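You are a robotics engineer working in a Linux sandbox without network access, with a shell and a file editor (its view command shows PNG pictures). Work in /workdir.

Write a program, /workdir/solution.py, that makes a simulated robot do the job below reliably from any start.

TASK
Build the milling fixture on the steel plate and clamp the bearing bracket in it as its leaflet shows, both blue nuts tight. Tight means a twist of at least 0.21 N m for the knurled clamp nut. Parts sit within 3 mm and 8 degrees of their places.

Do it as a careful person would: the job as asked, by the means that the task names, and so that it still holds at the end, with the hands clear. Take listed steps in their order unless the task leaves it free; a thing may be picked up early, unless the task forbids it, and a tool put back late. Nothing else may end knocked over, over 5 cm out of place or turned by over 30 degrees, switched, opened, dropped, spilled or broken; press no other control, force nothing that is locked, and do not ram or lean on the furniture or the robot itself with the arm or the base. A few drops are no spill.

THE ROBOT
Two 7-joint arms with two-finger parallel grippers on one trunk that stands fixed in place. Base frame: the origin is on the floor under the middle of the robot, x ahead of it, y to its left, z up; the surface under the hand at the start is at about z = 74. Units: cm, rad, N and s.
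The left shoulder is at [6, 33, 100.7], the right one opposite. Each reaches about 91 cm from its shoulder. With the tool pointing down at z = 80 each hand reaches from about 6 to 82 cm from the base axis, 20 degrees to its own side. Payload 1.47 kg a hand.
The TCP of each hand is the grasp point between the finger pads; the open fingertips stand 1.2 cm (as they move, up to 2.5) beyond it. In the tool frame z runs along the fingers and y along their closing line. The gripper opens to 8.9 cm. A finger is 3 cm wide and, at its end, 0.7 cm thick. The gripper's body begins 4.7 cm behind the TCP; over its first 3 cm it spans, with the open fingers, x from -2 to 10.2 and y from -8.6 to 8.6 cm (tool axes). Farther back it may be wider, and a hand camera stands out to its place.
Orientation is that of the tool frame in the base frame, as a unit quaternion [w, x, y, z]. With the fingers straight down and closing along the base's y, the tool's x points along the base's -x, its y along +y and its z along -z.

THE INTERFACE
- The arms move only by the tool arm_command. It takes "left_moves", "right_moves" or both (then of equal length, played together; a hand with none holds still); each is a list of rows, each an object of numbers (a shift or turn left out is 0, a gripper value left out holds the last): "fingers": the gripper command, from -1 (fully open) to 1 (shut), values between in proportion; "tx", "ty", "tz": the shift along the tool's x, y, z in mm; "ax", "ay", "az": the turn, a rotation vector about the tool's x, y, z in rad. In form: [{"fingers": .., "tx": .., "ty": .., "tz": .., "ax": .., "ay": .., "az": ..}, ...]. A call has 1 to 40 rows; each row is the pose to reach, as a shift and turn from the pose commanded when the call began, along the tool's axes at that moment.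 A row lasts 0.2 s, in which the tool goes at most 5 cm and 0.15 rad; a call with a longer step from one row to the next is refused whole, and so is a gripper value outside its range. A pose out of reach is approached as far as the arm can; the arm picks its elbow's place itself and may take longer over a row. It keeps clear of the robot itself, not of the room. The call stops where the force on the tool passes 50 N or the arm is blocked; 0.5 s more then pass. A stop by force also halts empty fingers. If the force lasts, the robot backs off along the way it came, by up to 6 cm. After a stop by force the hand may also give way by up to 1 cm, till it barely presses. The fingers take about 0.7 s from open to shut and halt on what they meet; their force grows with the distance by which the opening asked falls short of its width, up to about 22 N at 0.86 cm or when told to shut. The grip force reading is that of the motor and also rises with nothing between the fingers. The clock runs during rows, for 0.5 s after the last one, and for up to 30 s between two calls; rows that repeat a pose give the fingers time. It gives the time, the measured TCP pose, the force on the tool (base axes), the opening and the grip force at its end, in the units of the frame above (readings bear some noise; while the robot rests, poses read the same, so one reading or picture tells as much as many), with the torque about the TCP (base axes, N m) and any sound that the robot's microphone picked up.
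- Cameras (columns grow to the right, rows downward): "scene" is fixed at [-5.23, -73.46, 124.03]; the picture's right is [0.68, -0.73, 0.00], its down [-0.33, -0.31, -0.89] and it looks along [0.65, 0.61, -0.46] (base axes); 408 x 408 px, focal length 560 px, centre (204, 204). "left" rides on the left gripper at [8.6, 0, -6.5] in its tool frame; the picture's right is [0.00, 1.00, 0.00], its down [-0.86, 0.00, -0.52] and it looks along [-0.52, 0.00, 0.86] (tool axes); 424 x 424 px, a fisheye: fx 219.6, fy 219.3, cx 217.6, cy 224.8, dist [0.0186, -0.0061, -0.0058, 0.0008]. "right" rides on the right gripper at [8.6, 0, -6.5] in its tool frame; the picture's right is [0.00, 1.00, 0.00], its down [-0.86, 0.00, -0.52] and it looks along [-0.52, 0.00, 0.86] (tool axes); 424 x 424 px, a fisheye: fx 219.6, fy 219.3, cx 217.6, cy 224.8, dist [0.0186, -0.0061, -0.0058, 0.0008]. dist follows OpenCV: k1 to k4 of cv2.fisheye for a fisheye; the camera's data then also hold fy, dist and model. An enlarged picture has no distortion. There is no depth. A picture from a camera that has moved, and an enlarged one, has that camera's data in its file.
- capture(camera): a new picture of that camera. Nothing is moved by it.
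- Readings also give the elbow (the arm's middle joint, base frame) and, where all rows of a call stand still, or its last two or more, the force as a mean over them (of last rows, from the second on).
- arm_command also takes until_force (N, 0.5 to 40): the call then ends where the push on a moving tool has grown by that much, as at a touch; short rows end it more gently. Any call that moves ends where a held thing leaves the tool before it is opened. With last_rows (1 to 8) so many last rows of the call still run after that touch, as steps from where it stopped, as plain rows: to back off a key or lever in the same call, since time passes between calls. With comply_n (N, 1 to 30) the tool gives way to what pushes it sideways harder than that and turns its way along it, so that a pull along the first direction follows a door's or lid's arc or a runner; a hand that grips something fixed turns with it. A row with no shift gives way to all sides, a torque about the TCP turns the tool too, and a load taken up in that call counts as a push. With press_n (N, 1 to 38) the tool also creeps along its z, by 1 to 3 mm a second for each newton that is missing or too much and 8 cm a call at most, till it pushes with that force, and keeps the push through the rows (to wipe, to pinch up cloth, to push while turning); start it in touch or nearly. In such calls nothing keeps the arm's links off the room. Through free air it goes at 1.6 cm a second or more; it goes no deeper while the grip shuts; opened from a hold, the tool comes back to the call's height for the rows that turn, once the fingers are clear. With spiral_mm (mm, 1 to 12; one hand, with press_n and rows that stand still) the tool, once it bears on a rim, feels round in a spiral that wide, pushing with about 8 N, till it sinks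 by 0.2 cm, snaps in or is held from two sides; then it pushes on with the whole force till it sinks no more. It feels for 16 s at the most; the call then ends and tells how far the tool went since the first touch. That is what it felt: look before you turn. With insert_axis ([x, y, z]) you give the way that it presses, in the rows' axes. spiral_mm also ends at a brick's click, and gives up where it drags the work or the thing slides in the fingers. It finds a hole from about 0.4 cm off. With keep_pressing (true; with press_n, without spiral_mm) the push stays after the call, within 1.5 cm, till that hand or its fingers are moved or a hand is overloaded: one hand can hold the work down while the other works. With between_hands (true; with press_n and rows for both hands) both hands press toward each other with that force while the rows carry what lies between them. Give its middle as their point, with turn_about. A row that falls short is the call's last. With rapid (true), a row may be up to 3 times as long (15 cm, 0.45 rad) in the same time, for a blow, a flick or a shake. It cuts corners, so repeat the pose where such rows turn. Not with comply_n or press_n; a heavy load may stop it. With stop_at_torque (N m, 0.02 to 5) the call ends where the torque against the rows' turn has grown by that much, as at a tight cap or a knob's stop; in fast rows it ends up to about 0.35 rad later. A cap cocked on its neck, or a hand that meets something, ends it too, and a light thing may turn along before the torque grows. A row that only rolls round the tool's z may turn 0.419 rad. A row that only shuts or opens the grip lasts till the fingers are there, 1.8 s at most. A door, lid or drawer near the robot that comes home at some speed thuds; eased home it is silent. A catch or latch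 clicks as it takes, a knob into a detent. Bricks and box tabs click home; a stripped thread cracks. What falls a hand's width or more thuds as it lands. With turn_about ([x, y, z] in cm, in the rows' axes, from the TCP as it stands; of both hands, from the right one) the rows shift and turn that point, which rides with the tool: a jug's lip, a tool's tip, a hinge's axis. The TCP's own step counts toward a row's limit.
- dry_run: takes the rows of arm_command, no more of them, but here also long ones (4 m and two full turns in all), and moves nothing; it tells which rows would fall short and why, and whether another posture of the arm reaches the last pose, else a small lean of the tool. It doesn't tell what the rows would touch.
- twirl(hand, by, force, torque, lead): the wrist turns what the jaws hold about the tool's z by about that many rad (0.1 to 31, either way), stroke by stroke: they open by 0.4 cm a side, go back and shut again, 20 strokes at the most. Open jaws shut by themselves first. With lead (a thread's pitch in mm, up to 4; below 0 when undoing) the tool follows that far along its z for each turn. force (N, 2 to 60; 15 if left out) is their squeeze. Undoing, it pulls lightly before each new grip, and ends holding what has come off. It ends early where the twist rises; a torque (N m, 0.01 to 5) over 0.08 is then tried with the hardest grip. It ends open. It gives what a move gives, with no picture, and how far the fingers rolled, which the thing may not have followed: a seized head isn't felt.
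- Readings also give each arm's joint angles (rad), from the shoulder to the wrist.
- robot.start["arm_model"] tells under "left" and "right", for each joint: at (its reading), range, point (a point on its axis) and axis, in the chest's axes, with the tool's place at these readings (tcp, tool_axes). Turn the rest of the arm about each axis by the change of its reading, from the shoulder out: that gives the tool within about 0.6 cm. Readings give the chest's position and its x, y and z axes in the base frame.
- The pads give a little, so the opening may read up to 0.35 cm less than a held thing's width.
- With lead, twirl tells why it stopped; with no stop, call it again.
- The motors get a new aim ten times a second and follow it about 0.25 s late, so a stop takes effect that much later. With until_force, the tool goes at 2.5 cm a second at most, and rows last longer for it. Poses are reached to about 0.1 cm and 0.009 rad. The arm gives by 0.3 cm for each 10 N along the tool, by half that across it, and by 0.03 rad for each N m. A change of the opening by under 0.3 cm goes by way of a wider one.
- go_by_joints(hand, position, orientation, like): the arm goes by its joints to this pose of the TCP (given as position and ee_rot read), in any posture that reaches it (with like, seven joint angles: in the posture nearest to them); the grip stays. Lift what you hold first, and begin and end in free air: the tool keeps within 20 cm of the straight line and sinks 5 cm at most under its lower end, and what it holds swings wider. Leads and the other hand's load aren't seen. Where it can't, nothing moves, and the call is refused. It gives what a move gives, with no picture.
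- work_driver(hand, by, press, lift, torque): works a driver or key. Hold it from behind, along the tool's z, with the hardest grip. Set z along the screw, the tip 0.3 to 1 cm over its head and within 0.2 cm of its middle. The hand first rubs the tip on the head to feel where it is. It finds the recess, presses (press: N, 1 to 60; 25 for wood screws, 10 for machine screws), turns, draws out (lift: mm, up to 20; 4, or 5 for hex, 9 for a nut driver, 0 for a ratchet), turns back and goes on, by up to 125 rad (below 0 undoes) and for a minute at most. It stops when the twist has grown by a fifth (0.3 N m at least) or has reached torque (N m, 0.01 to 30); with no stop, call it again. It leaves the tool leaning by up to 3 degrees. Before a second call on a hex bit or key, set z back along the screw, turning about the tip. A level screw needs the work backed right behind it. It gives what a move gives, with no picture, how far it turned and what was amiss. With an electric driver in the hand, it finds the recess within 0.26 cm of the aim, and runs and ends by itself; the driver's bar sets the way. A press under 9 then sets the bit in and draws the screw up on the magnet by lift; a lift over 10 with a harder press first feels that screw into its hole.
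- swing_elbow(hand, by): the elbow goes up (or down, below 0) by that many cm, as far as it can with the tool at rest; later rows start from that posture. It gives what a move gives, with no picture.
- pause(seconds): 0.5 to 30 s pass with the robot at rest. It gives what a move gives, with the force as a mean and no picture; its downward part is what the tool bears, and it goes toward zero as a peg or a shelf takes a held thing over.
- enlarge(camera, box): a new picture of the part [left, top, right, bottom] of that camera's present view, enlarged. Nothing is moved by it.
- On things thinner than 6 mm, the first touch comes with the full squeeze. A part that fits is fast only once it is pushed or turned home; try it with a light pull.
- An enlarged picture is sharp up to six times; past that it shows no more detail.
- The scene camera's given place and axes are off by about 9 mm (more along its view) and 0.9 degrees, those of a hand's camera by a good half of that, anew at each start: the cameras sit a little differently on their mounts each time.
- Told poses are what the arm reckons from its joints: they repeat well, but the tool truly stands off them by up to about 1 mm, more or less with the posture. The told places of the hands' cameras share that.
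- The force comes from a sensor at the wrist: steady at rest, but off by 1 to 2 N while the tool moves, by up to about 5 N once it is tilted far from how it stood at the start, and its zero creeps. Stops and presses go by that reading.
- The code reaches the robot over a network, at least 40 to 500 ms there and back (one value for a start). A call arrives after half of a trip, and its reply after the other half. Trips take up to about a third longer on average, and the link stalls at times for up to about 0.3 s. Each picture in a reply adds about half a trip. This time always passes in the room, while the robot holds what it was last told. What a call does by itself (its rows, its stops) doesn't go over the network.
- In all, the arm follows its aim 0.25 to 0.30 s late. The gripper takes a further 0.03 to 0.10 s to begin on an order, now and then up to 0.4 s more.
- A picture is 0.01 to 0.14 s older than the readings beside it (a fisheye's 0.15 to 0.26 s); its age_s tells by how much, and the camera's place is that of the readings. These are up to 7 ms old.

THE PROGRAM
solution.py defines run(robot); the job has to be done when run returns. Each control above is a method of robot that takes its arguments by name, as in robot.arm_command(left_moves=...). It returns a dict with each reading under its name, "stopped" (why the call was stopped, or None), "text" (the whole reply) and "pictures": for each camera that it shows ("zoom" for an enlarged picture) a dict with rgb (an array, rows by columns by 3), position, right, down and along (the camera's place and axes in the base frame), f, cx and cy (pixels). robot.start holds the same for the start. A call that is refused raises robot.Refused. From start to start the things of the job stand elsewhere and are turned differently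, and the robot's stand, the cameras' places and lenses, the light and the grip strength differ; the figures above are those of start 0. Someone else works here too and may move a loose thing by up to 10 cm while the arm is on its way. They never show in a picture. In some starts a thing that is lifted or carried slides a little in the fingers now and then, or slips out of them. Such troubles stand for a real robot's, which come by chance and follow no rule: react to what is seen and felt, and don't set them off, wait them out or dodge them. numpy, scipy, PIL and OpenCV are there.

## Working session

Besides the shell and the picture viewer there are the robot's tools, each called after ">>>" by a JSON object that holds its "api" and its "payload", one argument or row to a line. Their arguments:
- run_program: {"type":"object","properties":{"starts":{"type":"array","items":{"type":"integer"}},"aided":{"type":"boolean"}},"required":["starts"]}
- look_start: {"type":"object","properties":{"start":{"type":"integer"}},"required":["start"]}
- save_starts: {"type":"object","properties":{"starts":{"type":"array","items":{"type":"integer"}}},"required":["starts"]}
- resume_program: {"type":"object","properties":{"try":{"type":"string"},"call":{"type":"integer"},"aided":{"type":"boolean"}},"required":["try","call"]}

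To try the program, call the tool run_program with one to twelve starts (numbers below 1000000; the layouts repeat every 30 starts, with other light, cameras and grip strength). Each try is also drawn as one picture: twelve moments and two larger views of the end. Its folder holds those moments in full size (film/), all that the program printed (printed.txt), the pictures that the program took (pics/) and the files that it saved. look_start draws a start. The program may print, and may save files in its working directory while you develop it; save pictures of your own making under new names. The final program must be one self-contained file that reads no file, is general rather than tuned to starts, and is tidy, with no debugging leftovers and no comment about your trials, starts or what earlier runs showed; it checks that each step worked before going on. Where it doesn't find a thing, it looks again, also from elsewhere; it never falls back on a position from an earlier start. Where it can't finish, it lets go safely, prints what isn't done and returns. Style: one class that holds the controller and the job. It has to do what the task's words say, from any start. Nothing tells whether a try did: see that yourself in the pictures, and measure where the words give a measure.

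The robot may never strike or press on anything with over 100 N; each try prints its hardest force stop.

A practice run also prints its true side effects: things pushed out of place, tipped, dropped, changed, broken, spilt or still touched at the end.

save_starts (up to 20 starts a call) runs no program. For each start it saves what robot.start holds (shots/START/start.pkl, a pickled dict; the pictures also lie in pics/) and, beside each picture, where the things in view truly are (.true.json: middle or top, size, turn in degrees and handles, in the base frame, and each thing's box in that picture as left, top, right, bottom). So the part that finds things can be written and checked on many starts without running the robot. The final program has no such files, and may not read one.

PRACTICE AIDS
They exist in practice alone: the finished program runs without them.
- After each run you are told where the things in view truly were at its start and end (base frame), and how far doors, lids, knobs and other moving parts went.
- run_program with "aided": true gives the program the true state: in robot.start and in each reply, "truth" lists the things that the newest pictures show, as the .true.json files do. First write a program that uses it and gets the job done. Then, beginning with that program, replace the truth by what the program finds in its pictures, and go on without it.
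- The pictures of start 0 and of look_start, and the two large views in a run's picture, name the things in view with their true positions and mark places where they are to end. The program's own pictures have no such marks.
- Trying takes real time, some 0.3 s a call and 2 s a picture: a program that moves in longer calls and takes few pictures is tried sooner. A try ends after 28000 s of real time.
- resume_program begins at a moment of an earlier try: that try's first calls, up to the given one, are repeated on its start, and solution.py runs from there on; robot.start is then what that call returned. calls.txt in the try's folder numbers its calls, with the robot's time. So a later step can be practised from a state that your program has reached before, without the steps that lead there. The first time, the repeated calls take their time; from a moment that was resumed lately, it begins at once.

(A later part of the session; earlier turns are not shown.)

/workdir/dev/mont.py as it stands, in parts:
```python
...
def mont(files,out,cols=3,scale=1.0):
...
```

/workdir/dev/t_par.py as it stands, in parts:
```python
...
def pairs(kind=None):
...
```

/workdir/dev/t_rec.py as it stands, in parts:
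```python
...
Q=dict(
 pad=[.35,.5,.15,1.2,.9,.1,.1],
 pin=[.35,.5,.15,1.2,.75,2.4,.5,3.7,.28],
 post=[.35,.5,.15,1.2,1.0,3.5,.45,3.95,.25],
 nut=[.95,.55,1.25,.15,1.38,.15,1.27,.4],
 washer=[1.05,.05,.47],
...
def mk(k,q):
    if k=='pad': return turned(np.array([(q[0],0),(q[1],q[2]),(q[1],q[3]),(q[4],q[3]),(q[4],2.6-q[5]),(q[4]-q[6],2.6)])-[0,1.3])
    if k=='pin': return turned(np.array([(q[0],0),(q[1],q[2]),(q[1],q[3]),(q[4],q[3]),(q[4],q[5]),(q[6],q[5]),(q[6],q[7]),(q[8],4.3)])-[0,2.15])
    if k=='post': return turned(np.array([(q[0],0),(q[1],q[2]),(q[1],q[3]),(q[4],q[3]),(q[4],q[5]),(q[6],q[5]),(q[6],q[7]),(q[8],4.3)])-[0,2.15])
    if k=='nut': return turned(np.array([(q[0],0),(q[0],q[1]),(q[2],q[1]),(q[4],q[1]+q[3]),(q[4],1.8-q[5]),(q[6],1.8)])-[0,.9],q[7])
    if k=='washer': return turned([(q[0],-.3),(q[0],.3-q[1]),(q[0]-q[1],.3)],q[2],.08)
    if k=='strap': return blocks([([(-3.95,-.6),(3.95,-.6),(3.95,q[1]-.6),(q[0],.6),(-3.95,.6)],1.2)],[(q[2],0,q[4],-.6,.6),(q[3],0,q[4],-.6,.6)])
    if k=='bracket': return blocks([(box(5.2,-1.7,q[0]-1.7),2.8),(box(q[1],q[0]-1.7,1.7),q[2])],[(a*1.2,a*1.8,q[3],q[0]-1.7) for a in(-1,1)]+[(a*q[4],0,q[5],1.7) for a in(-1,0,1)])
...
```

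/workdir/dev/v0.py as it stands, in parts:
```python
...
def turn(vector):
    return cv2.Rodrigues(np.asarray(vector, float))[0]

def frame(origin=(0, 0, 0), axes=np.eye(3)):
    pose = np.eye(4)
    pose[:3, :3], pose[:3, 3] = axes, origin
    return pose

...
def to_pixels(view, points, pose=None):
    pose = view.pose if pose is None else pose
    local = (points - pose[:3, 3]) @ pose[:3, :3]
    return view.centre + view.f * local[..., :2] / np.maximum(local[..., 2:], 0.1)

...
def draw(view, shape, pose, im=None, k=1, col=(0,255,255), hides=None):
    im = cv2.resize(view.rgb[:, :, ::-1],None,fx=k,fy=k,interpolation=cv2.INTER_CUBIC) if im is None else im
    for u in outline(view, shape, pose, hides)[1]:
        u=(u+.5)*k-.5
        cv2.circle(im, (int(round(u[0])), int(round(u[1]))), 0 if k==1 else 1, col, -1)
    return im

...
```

```bash
cd /workdir && cat dev/collect.py && cat dev/data.py dev/t_cal.py dev/t_cal2.py dev/t_shape.py dev/t_par.py dev/t_rec.py dev/truth.py dev/mont.py
```

```text
import numpy as np, cv2, pickle
from scipy.spatial.transform import Rotation as Rot
def q2R(q): return Rot.from_quat([q[1],q[2],q[3],q[0]]).as_matrix()
AWAY=np.diag([1.,-1,-1])
def tool(e): return Rot.from_euler('ZYX',[e[0],-e[1],e[2]]).as_matrix()@AWAY
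SH={'left':np.array([6,33,100.7]),'right':np.array([6,-33,100.7])}
def stretch(h,p,R):
    w=p-24.7*R[:,2]-SH[h]; a=w@R[:,2]; return np.hypot(np.sqrt(w@w-a*a)-7.6,a)
class C:
    def __init__(s,robot):
        s.r=robot; s.st=dict(robot.start); s.n=0; s.log=[]; s.cmd={}; s.truth={}
        for h in SH:
            j=s.st[h+'_joint angles'][6]*robot.start['arm_model'][h]['axis'][6][2]
            s.cmd[h]=np.r_[s.st[h+'_position'],np.pi*np.sign(j),0,0]
    def rows(s,h,t,n=None):
        c=s.cmd[h]; R0=tool(c[3:])
        n=n or max(1,int(np.ceil(max(np.linalg.norm(t[:3]-c[:3])/4.5,np.linalg.norm(t[3:]-c[3:])/0.14))))
        out=[]
        for i in list(range(1,n+1))+[n]:
            q=c+(t-c)*i/n; d=R0.T@(q[:3]-c[:3])*10; w=Rot.from_matrix(R0.T@tool(q[3:])).as_rotvec()
            out.append(dict(zip(('tx','ty','tz','ax','ay','az'),map(float,np.r_[d,w]))))
        return out
    def go(s,n=None,**ts):
        r=s.r.arm_command(**{h+'_moves':s.rows(h,np.array(t,float),n) for h,t in ts.items()}); s.n+=1; s.st.update(r)
        for h,t in ts.items():
            t=np.array(t,float); p=np.array(r[h+'_position']); e=Rot.from_matrix(q2R(r[h+'_ee_rot'])@AWAY).as_euler('ZYX')*[1,-1,1]
            e[0]+=2*np.pi*round((t[3]-e[0])/2/np.pi); m=np.r_[p,e]; bad=np.linalg.norm(m[:3]-t[:3])>0.3
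            s.log.append(('move',h,t,m,r[h+'_joint angles'],r['stopped'],stretch(h,t[:3],tool(t[3:]))))
            s.cmd[h]=t+(m-t)*(1 if bad else 0.25)
    def zoom(s,h,P,rad,tag):
        p=np.array(s.st[h+'_position']);R=q2R(s.st[h+'_ee_rot']); m=s.r.start['pictures'][h]
        v=np.array([[0,1,0],[-.855,0,-.518],[-.518,0,.855]])@(R.T@(P-p)-[8.6,0,-6.5]); r=np.hypot(v[0],v[1]); t=np.arctan2(r,v[2])
        u=np.array([m['cx'],m['cy']])+m['f']*t*v[:2]/r; w=max(35,m['f']*np.arctan(rad/np.linalg.norm(v)))
        r=s.r.enlarge(camera=h,box=[int(np.clip(x,0,424)) for x in (*(u-w),*(u+w))]); s.n+=1
        z={k:v for k,v in r['pictures']['zoom'].items() if k!='rgb'}
        for t in r.get('truth',[]): s.truth[(t['name'],tuple(t['centre']))]=t
        s.log.append(('pic',h,tag,s.n,z,p,R,P))
    def view(s,h,P,q,psi,ths):
        for th in ths:
            R=tool([psi,th,0]); p=P-R@q
            if stretch(h,p,R)<63: break
        s.go(**{h:np.r_[p,psi,th,0]})
def run(robot):
    c=C(robot)
    park={'left':[34,48,98,0,0,0],'right':[34,-48,98,0,0,0]}
    c.go(n=26,left=park['left'],right=[48,-12,102,0,0.3,0])
    c.zoom('right',np.array([66,-4,76.]),30,'first')
    for t in robot.start['truth']: c.truth[(t['name'],tuple(t['centre']))]=t
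    w=[t['centre'] for t in c.truth.values() if t['name']=='thick washer']
    P=np.array([w[0][0]+7,max(a[1] for a in w)+18,76.4])
    for h in ('right','left'):
        rad=np.arctan2(*(P-SH[h])[1::-1])
        for dp,q,ths in ((0,[0,0,18],[.3,.45,.6,.75]),(.7,[1,0,14],[.1,.3,.5,.7,.9]),(0,[2,0,13],[.8]),(-.7,[1,0,14],[.1,.3,.5,.7,.9])):
            c.view(h,P,q,rad+dp,ths); c.zoom(h,P,13,'plate')
        for dy in (-29,-13,3,19,35):
            if (P[1]+dy>0)!=(h=='left'): continue
            for dx in (-16,5):
                X=P+[dx,dy,-1.4]; c.view(h,X,[0,0,21],0,[.3,.45,.6,.75]); c.zoom(h,X,13.5,'tile')
        ts=sorted([t for t in c.truth.values() if t['name'].split()[-1] in('pad','pin','post','nut','strap','bracket','washer')],key=lambda t:t['centre'][1])
        for t in ts:
            X=np.array(t['centre'])
            if (X[1]>0)!=(h=='left'): continue
            psi=np.arctan2(*(X-SH[h])[1::-1]); far=np.linalg.norm((X-SH[h])[:2])>68 or X[0]>P[0]+2
            for sy in (-5.5,5.5):
                c.view(h,X,[3,sy,11],psi,[.65,.8] if far else [0]); c.zoom(h,X,{'strap':5.5,'bracket':7}.get(t['name'].split()[-1],3.5),t)
        c.go(**{h:[45,np.sign(SH[h][1])*25,98,0,0,0]}); c.go(**{h:park[h]})
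    pickle.dump(dict(log=c.log,truth=list(c.truth.values()),P=P),open('data.pkl','wb'))
import pickle,cv2,numpy as np,glob
from types import SimpleNamespace as NS
STARTS=[30,36,37,38,40,43,48,51,53,55,56,57]
def load(s):
    D=f'/workdir/runs/007_start{s}'; d=pickle.load(open(D+'/data.pkl','rb')); out=[]; files=sorted(glob.glob(D+'/pics/*_zoom.png'))
    for k,l in enumerate(d['log']):
        if l[0]=='pic':
            _,h,tag,n,z,p,R,P=l; z=dict(z); z['file']=files[len(out)]
            out.append(NS(hand=h,tag=tag,z=z,p=p,R=R,P=P,k=k))
    return out,d['truth'],d['P']
def rgb(e): return cv2.imread(e.z['file'])[:,:,::-1].copy()
import sys; sys.path.insert(0,'/workdir/dev')
from v0 import *; import data,time,pickle
np.set_printoptions(precision=3,suppress=True,linewidth=200)
# plate frame: x = u (to the right), y = v (away), z up, origin on top
def plate(q=(4.0,1.7,4.0,1.2,1.8,10.6,10.6,5.0,4.0,0.57,12.8,6.8)):
    H=[(-q[0],q[1]),(-q[0],-q[1]),(q[2],0),(q[3],q[4]),(-q[3],-q[4]),(q[5],0),(-q[5],0)]+[(a*u,b*q[7]) for u in (q[6],q[8]) for a in(-1,1) for b in(-1,1)]
    s=blocks([(box(q[10],-1.6,0),q[11])],[(x,y,q[9],0) for x,y in H],0.35); s.edges=s.edges[s.edges[:,2]>-1e-6]; return s
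def calib(views,PL,pose):
    x=np.zeros(10)
    def st(x): return pose@frame(x[6:9],turn([0,0,x[9]])), nudge(x[:6])
    for reach in (1.0,0.8,.5,.3,.15,.08,.05):
        P,M=st(x)
        for v in views: v.pose=v.told@M
        found=[match(v,PL,P,reach) for v in views]
        def res(x):
            P,M=st(x); return np.concatenate([misfit(m,P,m.view.told@M) for m in found])
        x=solve(res,x,np.concatenate([m.weight for m in found])*0.05,max(reach/2,.08),[.5]*3+[.012]*3+[2,2,.05,.1])
    P,M=st(x)
    for v in views: v.pose=v.told@M
    return P,M,x
if __name__=='__main__':
    PL=plate(); out={}
    for s in data.STARTS:
        ps,T,P=data.load(s); pose=frame(P,turn([0,0,-np.pi/2]))
        for h in ('right','left'):
            t=time.time()
            views=[make_view(dict(e.z,rgb=data.rgb(e))) for e in ps if e.tag=='plate' and e.hand==h]
            Q,M,x=calib(views,PL,pose); out[s,h]=(Q,M)
            per=[fit([v],PL,Q,[1,1,1,.02,.02,.05],(.15,.08,.05)) for v in views]
            print(s,h,x,'sup',np.array([support([v],PL,p)[0].mean() for v,p in zip(views,per)]),'dev',np.array([np.linalg.norm((p-Q)[:3,3]) for p in per]),'%.1f'%(time.time()-t))
    pickle.dump(out,open('/workdir/dev/cal.pkl','wb'))
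import sys; sys.path.insert(0,'/workdir/dev')
from t_cal import *
def calib(views,PL,pose,zs=.03):
    found=[]
    for v in views:
        p=fit([v],PL,pose,[2,2,2,.03,.03,.1],(1.2,1.0,.8,.5,.3,.15,.08,.05)); found.append(match(v,PL,p,.05)); found[-1].fit=p
        found[-1].weight*=np.abs(found[-1].offset)<1.5
    x=np.zeros(10)
    def st(x): return pose@frame(x[6:9],turn([0,0,x[9]])), nudge(x[:6])
    def res(x):
        P,M=st(x); return np.concatenate([misfit(m,P,m.view.told@M) for m in found])
    w=np.concatenate([m.weight for m in found])
    for tol in (3,.5,.2,.2):
        x=solve(res,x,w*tol**2*10,tol,[.5]*3+[.012]*3+[2,2,zs,.1])
    P,M=st(x)
    return P,M,x,found,np.sqrt((w*res(x)**2).sum()/w.sum())
if __name__=='__main__':
    PL=plate(); A=[]; out={}; allf=[]
    for s in data.STARTS:
        ps,T,P=data.load(s); pose=frame(P,turn([0,0,-np.pi/2]))
        for h in ('right','left'):
            views=[make_view(dict(e.z,rgb=data.rgb(e))) for e in ps if e.tag=='plate' and e.hand==h]
            Q,M,x,found,rms=calib(views,PL,pose,1)
            print(s,h,x,np.array([m.weight.mean() for m in found]),'%.3f'%rms); A.append(x); allf+=found
    print(np.median(A,0),np.std(A,0))
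    # per-hole offsets
    acc={}
    for m in allf:
        if m.weight.mean()<.75: continue
        v=m.view; ray=np.c_[(m.found-v.centre)/v.f,np.ones(len(m.found))]; C=invert(m.fit)@v.pose; ray=ray@C[:3,:3].T
        X=C[:3,3]-ray*(C[2,3]/ray[:,2:])
        for c in [(-4,1.7),(-4,-1.7),(4,0),(1.2,1.8),(-1.2,-1.8),(10.6,0),(-10.6,0),(10.6,5),(-10.6,-5),(4,5),(-4,-5),(10.6,-5),(-10.6,5)]:
            k=(np.linalg.norm(m.points[:,:2]-c,axis=1)<.7)&(m.weight>.5)
            if k.sum()>13:
                d=X[k,:2]-c; a=np.linalg.lstsq(np.c_[d/np.linalg.norm(d,axis=1)[:,None],np.ones(k.sum())],np.linalg.norm(d,axis=1),rcond=None)[0]; acc.setdefault(c,[]).append(a)
        for ax,val in((0,12.8),(0,-12.8),(1,6.8),(1,-6.8)):
            k=(np.abs(m.points[:,ax]-val)<.01)&(m.weight>.5)
            if k.sum()>10: acc.setdefault(('e',ax,val),[]).append([np.median(X[k,ax])])
    for c,a in acc.items(): print(c,np.median(a,0),np.std(a,0))
import sys; sys.path.insert(0,'/workdir/dev')
from t_cal2 import *
from mont import mont
PL=plate((4.0,1.7,4.0,1.2,1.8,10.65,10.65,5.0,4.0,0.555,12.8,6.79))
out={}
for s in data.STARTS:
    ps,T,P=data.load(s); pose=frame(P+[0,0,.4],turn([0,0,-np.pi/2]))
    for h in ('right','left'):
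        views=[make_view(dict(e.z,rgb=data.rgb(e))) for e in ps if e.tag=='plate' and e.hand==h]
        Q,M,x,found,rms=calib(views,PL,pose,.02); out[s,h]=(Q,M)
        if rms>.06: print(s,h,x,np.array([m.weight.mean() for m in found]),'%.3f'%rms)
pickle.dump(out,open('/workdir/dev/cal.pkl','wb'))
import sys; sys.path.insert(0,'/workdir/dev')
from v0 import *; import data,pickle
from mont import mont
np.set_printoptions(precision=3,suppress=True,linewidth=200)
CAL=pickle.load(open('/workdir/dev/cal.pkl','rb'))
def pairs(kind=None):
    for s in data.STARTS:
        ps,T,P=data.load(s); ps=[e for e in ps if isinstance(e.tag,dict)]
        for a,b in zip(ps[::2],ps[1::2]):
            if kind and a.tag['name'].split()[-1]!=kind: continue
            if b.k>{37:74,56:74,57:58}.get(s,999): continue
            vs=[make_view(dict(e.z,rgb=data.rgb(e))) for e in (a,b)]
            for v in vs: v.pose=v.told@CAL[s,a.hand][1]
            yield s,a.tag,vs,P
if __name__=='__main__':
    L=[]
    for k in ('pad','pin','post','nut','washer','strap','bracket'):
        n=0;m=0
        for s,t,vs,P in pairs(k):
            if t['tilt']>5 and n<2: n+=1; L.append(vs[0].rgb[:,:,::-1].copy())
            elif t['tilt']<5 and m<(1 if k!='bracket' else 3): m+=1; L.append(vs[m%2].rgb[:,:,::-1].copy())
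    mont(L,'/workdir/dev/m.png',5,0.9)
import sys; sys.path.insert(0,'/workdir/dev')
from t_par import *; import time
Q=dict(
 pad=[.35,.5,.15,1.2,.9,.1,.1],
 pin=[.35,.5,.15,1.2,.75,2.4,.5,3.7,.28],
 post=[.35,.5,.15,1.2,1.0,3.5,.45,3.95,.25],
 nut=[.95,.55,1.25,.15,1.38,.15,1.27,.4],
 washer=[1.05,.05,.47],
 strap=[2.4,.5,-2.9,.3,.53],
 bracket=[1.0,2.6,.95,.58,1.6,.5])
def mk(k,q):
    if k=='pad': return turned(np.array([(q[0],0),(q[1],q[2]),(q[1],q[3]),(q[4],q[3]),(q[4],2.6-q[5]),(q[4]-q[6],2.6)])-[0,1.3])
    if k=='pin': return turned(np.array([(q[0],0),(q[1],q[2]),(q[1],q[3]),(q[4],q[3]),(q[4],q[5]),(q[6],q[5]),(q[6],q[7]),(q[8],4.3)])-[0,2.15])
    if k=='post': return turned(np.array([(q[0],0),(q[1],q[2]),(q[1],q[3]),(q[4],q[3]),(q[4],q[5]),(q[6],q[5]),(q[6],q[7]),(q[8],4.3)])-[0,2.15])
    if k=='nut': return turned(np.array([(q[0],0),(q[0],q[1]),(q[2],q[1]),(q[4],q[1]+q[3]),(q[4],1.8-q[5]),(q[6],1.8)])-[0,.9],q[7])
    if k=='washer': return turned([(q[0],-.3),(q[0],.3-q[1]),(q[0]-q[1],.3)],q[2],.08)
    if k=='strap': return blocks([([(-3.95,-.6),(3.95,-.6),(3.95,q[1]-.6),(q[0],.6),(-3.95,.6)],1.2)],[(q[2],0,q[4],-.6,.6),(q[3],0,q[4],-.6,.6)])
    if k=='bracket': return blocks([(box(5.2,-1.7,q[0]-1.7),2.8),(box(q[1],q[0]-1.7,1.7),q[2])],[(a*1.2,a*1.8,q[3],q[0]-1.7) for a in(-1,1)]+[(a*q[4],0,q[5],1.7) for a in(-1,0,1)])
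def turns(k):
    if k in('pad','pin','post'): return leaning((0,75,90,105,180),24)
    if k=='nut': return leaning((0,28,60,90,120,180),16)
    if k=='washer': return leaning((0,),1)
    if k=='bracket': return [turn([0,0,a]) for a in np.radians(np.arange(0,180,4))]
    return [turn([0,0,a])@turn(t) for a in np.radians(np.arange(0,360,6)) for t in ([0,0,0],[.35,0,0],[-.35,0,0],[0,.24,0],[0,-.24,0])]
if __name__=='__main__':
  rng=np.random.default_rng(0); res={}
  for k in sys.argv[1:]:
    sh=mk(k,Q[k]); L=[]; res=[]; t0=time.time()
    for s,t,vs,P in pairs(k):
        g=np.array(t['centre'])+rng.uniform(-1,1,3)*[.8,.8,.5]
        e,p=recognise(vs,sh,g,turns(k),1.2,(74,74.8) if k!='washer' else (75.6,75.6))
        d=p[:3,3]-t['centre']; tl=np.degrees(np.arccos(p[2,2])); yaw=(np.degrees(np.arctan2(p[1,0],p[0,0]))-t['yaw']+90)%(180 if k=='bracket' else 360)-90
        bad=np.abs(d).max()>.3 or abs(tl-t['tilt'])>5 or (k in('strap','bracket') and abs(yaw)>5)
        if bad: print(k,s,t['centre'],t['tilt'],'->',d,'%.0f %.0f'%(tl,yaw),np.array(e))
        else: res.append((s,t,p,e,d,tl-t['tilt']))
        if (bad and len(L)<8) or len(res)==1: L+=[draw(v,sh,p) for v in vs]
    print(k,len(res),'d',np.mean([r[4] for r in res],0),np.std([r[4] for r in res],0),'tilt',np.std([r[5] for r in res]).round(1),'sup',np.percentile([r[3][1] for r in res],[0,10,50]),'%.1f s'%(time.time()-t0))
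    pickle.dump(res,open(f'/workdir/dev/res_{k}.pkl','wb')); mont(L,f'/workdir/dev/m_{k}.png',4,1)
import json,pickle,numpy as np
def things(s):
    out=[]
    for c in ('scene','right','left'):
        for t in json.load(open(f'/workdir/shots/{s}/pics/000_{c}.true.json'))['things']:
            if not any(o['name']==t['name'] and o['centre']==t['centre'] for o in out): out.append(t)
    return sorted(out,key=lambda t:t['name'])
if __name__=='__main__':
  for s in range(30):
    T=things(s); d=pickle.load(open(f'/workdir/shots/{s}/start.pkl','rb'))
    p=[t for t in T if t['name']=='fixture plate'][0]
    print(s,len(T),'plate',p['centre'],p['yaw'],'L',d['left_position'],'R',d['right_position'],d['chest position'])
    print('    ',' | '.join(f"{t['name'].split()[-1]} {t['centre'][0]:.0f},{t['centre'][1]:.0f},{t['centre'][2]}"+(f" T{t['tilt']}" if t['tilt'] else '') for t in T if 'fixture' not in t['name']))
import sys,cv2,numpy as np
def mont(files,out,cols=3,scale=1.0):
    ims=[cv2.imread(f) if isinstance(f,str) else f for f in files]
    ims=[cv2.resize(i,None,fx=scale,fy=scale,interpolation=cv2.INTER_CUBIC if scale>1 else cv2.INTER_AREA) for i in ims]
    h=max(i.shape[0] for i in ims); w=max(i.shape[1] for i in ims)
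    rows=(len(ims)+cols-1)//cols
    M=np.zeros((rows*h,cols*w,3),np.uint8)
    for k,i in enumerate(ims):
        M[k//cols*h:k//cols*h+i.shape[0],k%cols*w:k%cols*w+i.shape[1]]=i
        if isinstance(files[k],str):
            cv2.putText(M,'/'.join(files[k].split('/')[-3:])[-40:],(k%cols*w+3,k//cols*h+12),0,0.4,(0,255,255),1)
    cv2.imwrite(out,M)
if __name__=='__main__':
    mont(sys.argv[4:],sys.argv[1],int(sys.argv[2]),float(sys.argv[3]))
```

```bash
cd /workdir && python3 dev/t_par.py && ls start0/pics && cat shots/0/pics/000_scene.true.json | head -c 2500
```

```text
000_left.json
000_left.png
000_right.json
000_right.png
000_scene.json
000_scene.png
{"time_s": 0.0, "things": [{"name": "rest pad", "centre": [51.7, 5.2, 76.1], "size": [1.8, 1.8, 2.6], "yaw": -72.0, "tilt": 0, "foot_top_z": [74.8, 77.4], "box": [95, 189, 105, 204]}, {"name": "rest pad", "centre": [44.3, 10.4, 76.1], "size": [1.8, 1.8, 2.6], "yaw": -47.0, "tilt": 0, "foot_top_z": [74.8, 77.4], "box": [44, 193, 55, 209]}, {"name": "rest pad", "centre": [60.3, 26.5, 75.3], "size": [1.8, 1.8, 2.6], "yaw": 18.0, "tilt": 0, "foot_top_z": [74.0, 76.6], "box": [66, 151, 75, 160]}, {"name": "locating pin", "centre": [75.6, 11.8, 74.7], "size": [1.5, 1.5, 4.3], "yaw": -90.0, "tilt": 90, "foot_top_z": [73.9, 75.6], "box": [159, 154, 175, 163]}, {"name": "locating pin", "centre": [49.3, 0.7, 76.9], "size": [1.5, 1.5, 4.3], "yaw": -32.0, "tilt": 0, "foot_top_z": [74.8, 79.1], "box": [100, 193, 109, 216]}, {"name": "heel post", "centre": [72.2, 27.4, 76.2], "size": [2.0, 2.0, 4.3], "yaw": -82.0, "tilt": 0, "foot_top_z": [74.0, 78.3], "box": [106, 130, 115, 148]}, {"name": "heel post", "centre": [39.1, 2.5, 76.2], "size": [2.0, 2.0, 4.3], "yaw": -123.0, "tilt": 0, "foot_top_z": [74.0, 78.3], "box": [43, 214, 57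, 238]}, {"name": "bearing bracket", "centre": [42.7, -39.3, 76.5], "size": [10.4, 5.6, 3.4], "yaw": -170.0, "tilt": 0, "foot_top_z": [74.8, 78.2], "box": [222, 299, 298, 365]}, {"name": "clamping strap", "centre": [40.7, -26.1, 75.1], "size": [7.9, 2.4, 1.2], "yaw": -81.0, "tilt": 26, "foot_top_z": [74.0, 76.1], "box": [151, 281, 206, 315]}, {"name": "thick washer", "centre": [55.0, -26.0, 75.9], "size": [2.1, 2.1, 0.6], "yaw": -90.0, "tilt": 0, "foot_top_z": [75.6, 76.2], "box": [234, 246, 249, 257]}, {"name": "clamping strap", "centre": [60.6, -37.9, 75.4], "size": [7.9, 2.4, 1.2], "yaw": -170.0, "tilt": 0, "foot_top_z": [74.8, 76.0], "box": [308, 255, 342, 287]}, {"name": "thick washer", "centre": [55.0, -31.5, 75.9], "size": [2.1, 2.1, 0.6], "yaw": -90.0, "tilt": 0, "foot_top_z": [75.6, 76.2], "box": [262, 259, 277, 271]}, {"name": "knurled clamp nut", "centre": [49.3, -23.3, 75.7], "size": [2.8, 2.8, 1.8], "yaw": 111.0, "tilt": 0, "foot_top_z": [74.8, 76.6], "box": [194, 251, 214, 270]}, {"name": "knurled clamp nut", "centre": [43.8, -10.9, 75.7], "size": [2.8, 2.8, 1.8], "yaw": 163.0, "tilt": 0, "foot_top_z": [74.8, 76.6], "box": [114, 237, 133, 254]}, {"name": "fixture plate", "centre": [62.0, -8.0, 78.3], "size": [25.6, 13.6, 7.1], "yaw": -90.0, "tilt": 0, "foot_top_z": [74.8, 81.9], "box": [116, 160, 267, 245]}, {"name": "fixture kit bo
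```

View /workdir/dev/m.png

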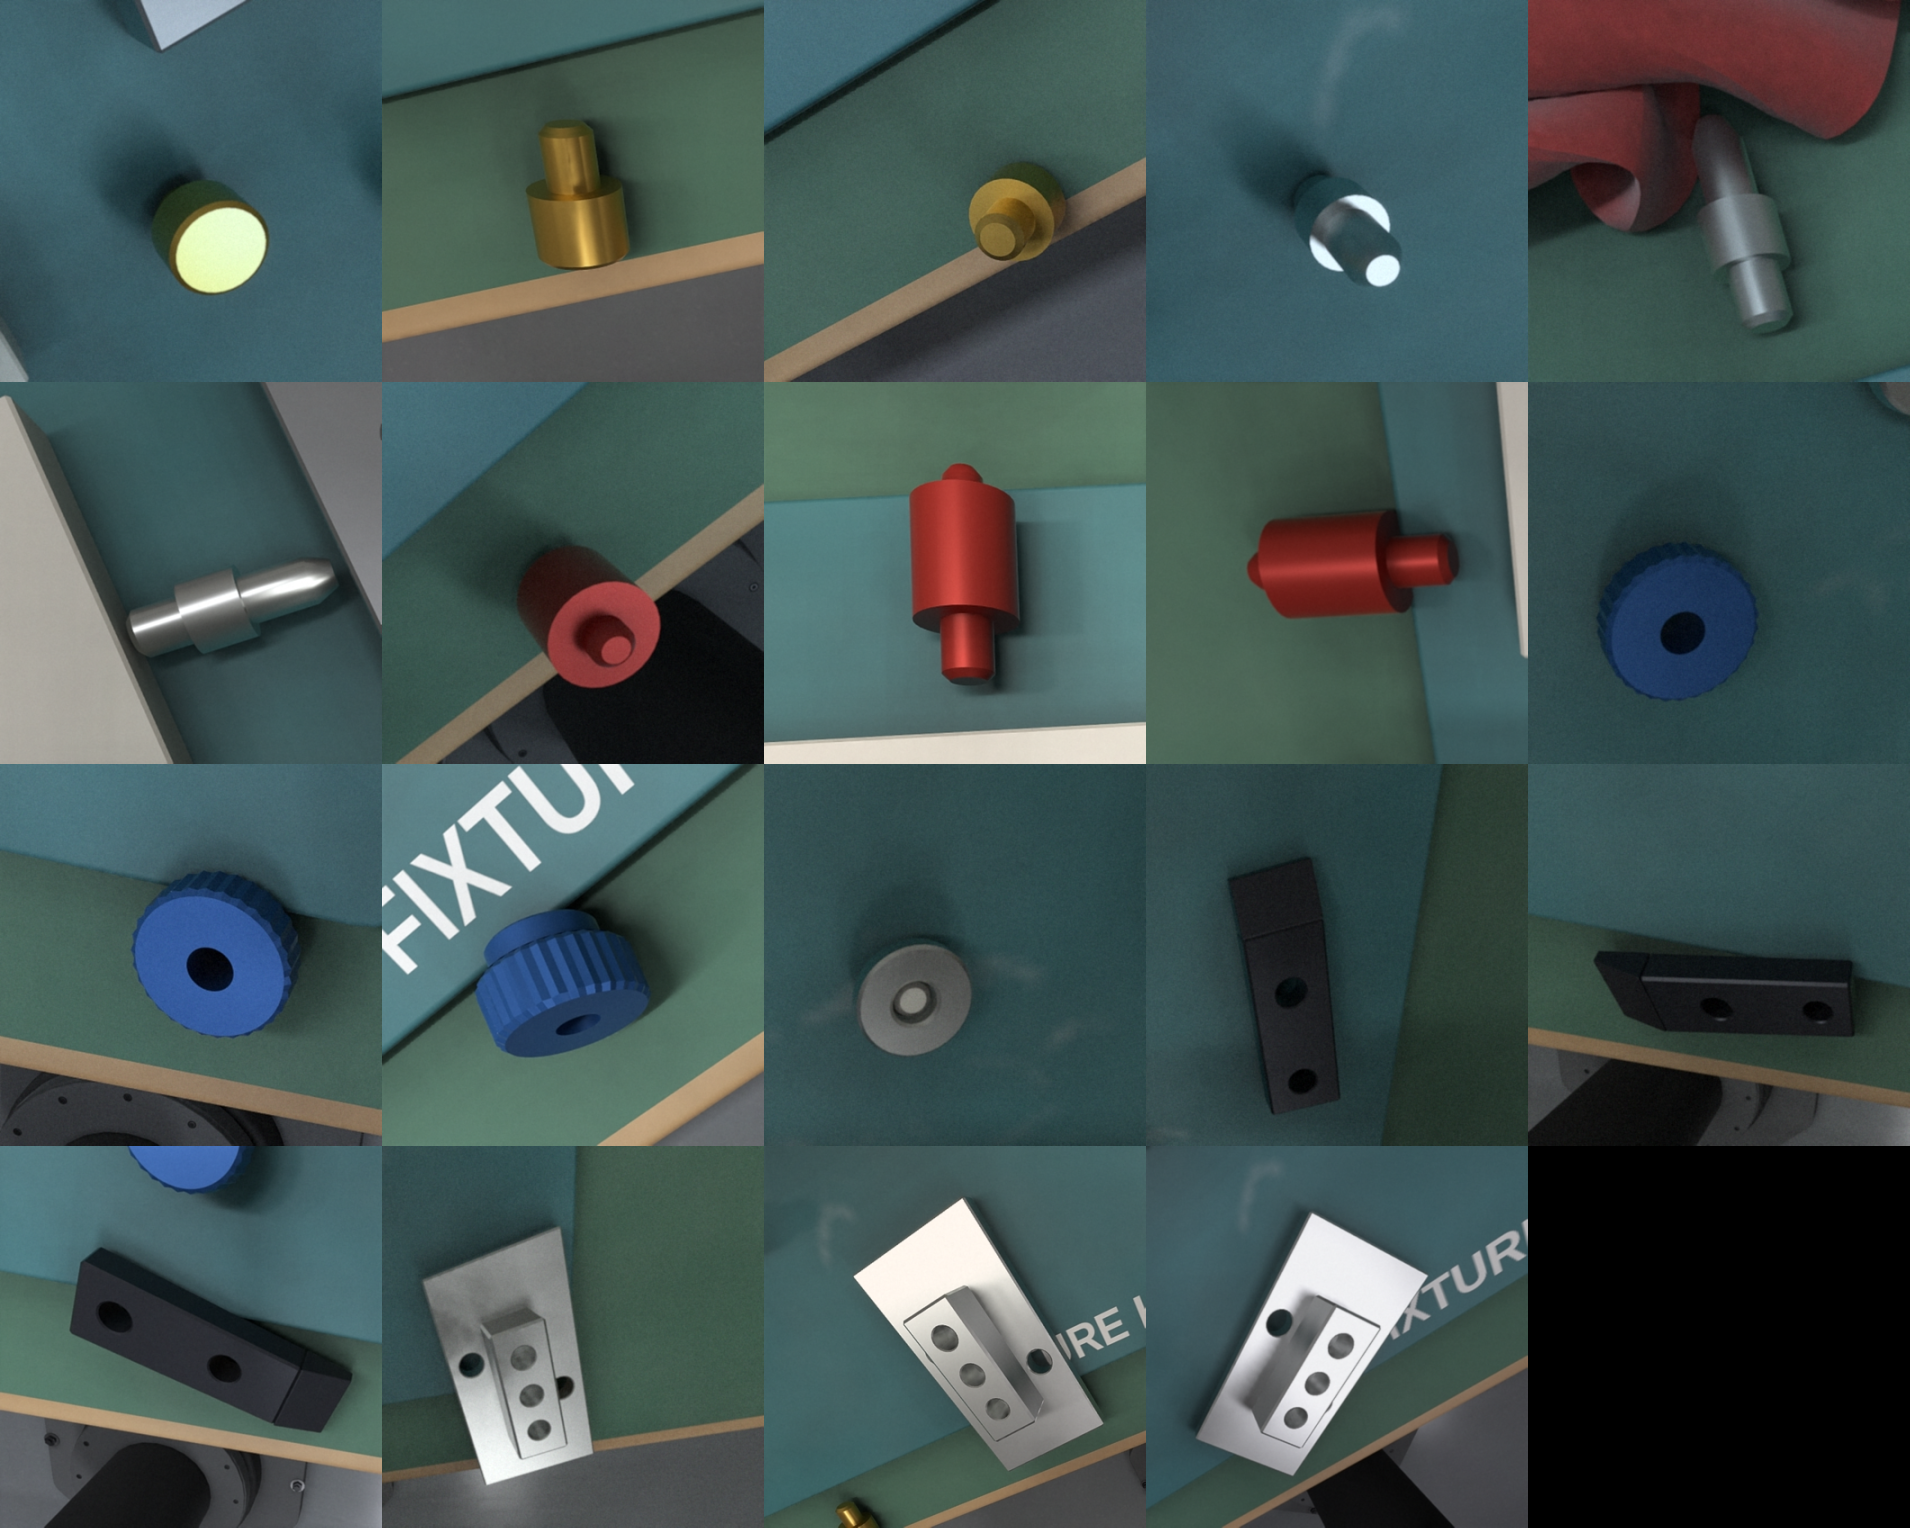

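View /workdir/dev/leaf.png

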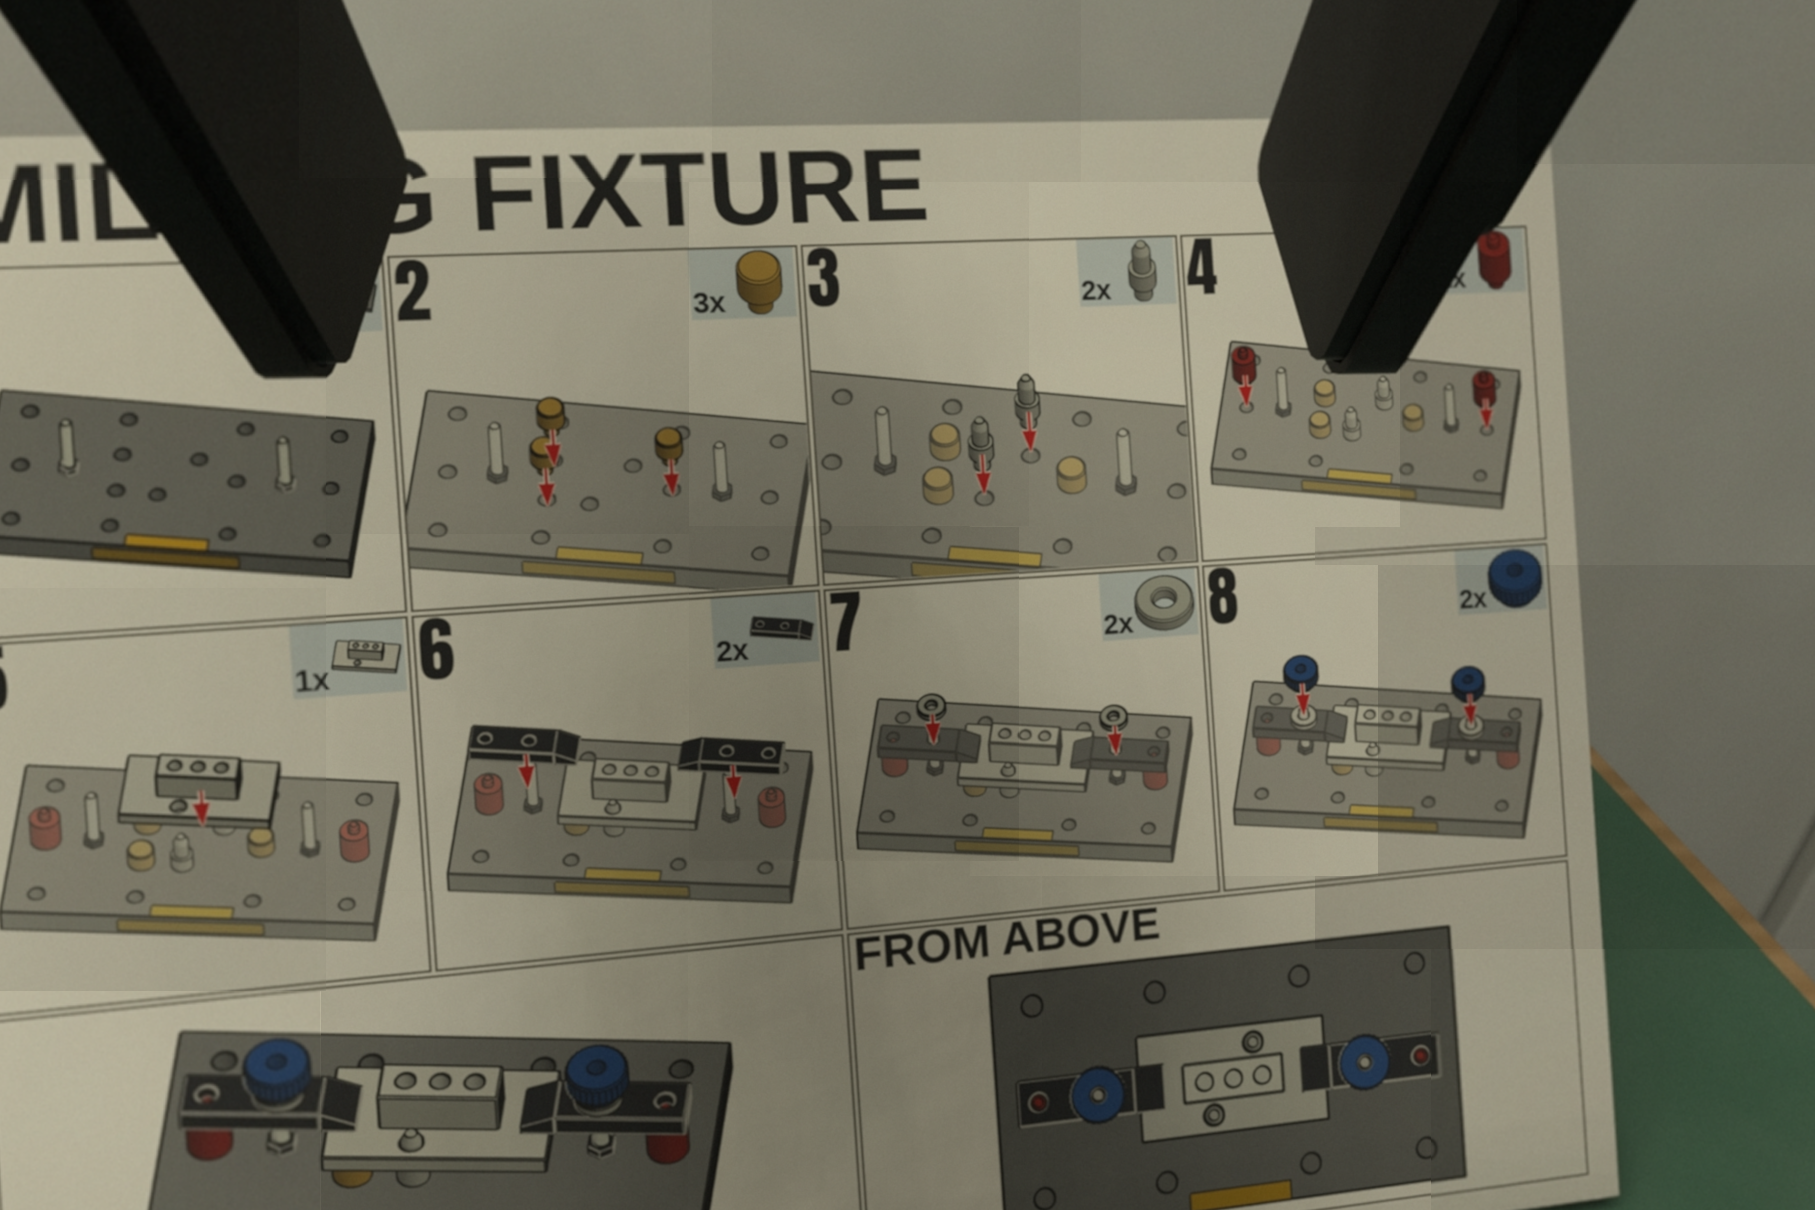

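```bash
cd /workdir && cat > dev/t_ov.py <<'EOF'
import sys; sys.path.insert(0,'/workdir/dev')
from t_rec import *
L=[]
for k in sys.argv[1:]:
    sh=mk(k,Q[k]); n=0
    for s,t,vs,P in pairs(k):
        if t['tilt']>3: continue
        p=frame(t['centre'],turn([0,0,np.radians(t['yaw'])]))
        p=fit(vs,sh,p,[.5,.5,.001,.001,.001,.1],(.2,.12,.08))
        n+=1
        if n in(1,6): 
            for v in vs:
                im=draw(v,sh,p,k=2); c=(to_pixels(v,p[:3,3])*2).astype(int); r=230 if k not in('strap','bracket') else 420
                im=cv2.getRectSubPix(im,(2*r,2*r),tuple(map(float,c))); L.append(cv2.resize(im,(460,460),interpolation=cv2.INTER_AREA))
        if n==6: break
mont(L,'/workdir/dev/m.png',4,1)
EOF
python3 dev/t_ov.py nut washer strap bracket
```

```text
(no output)
```

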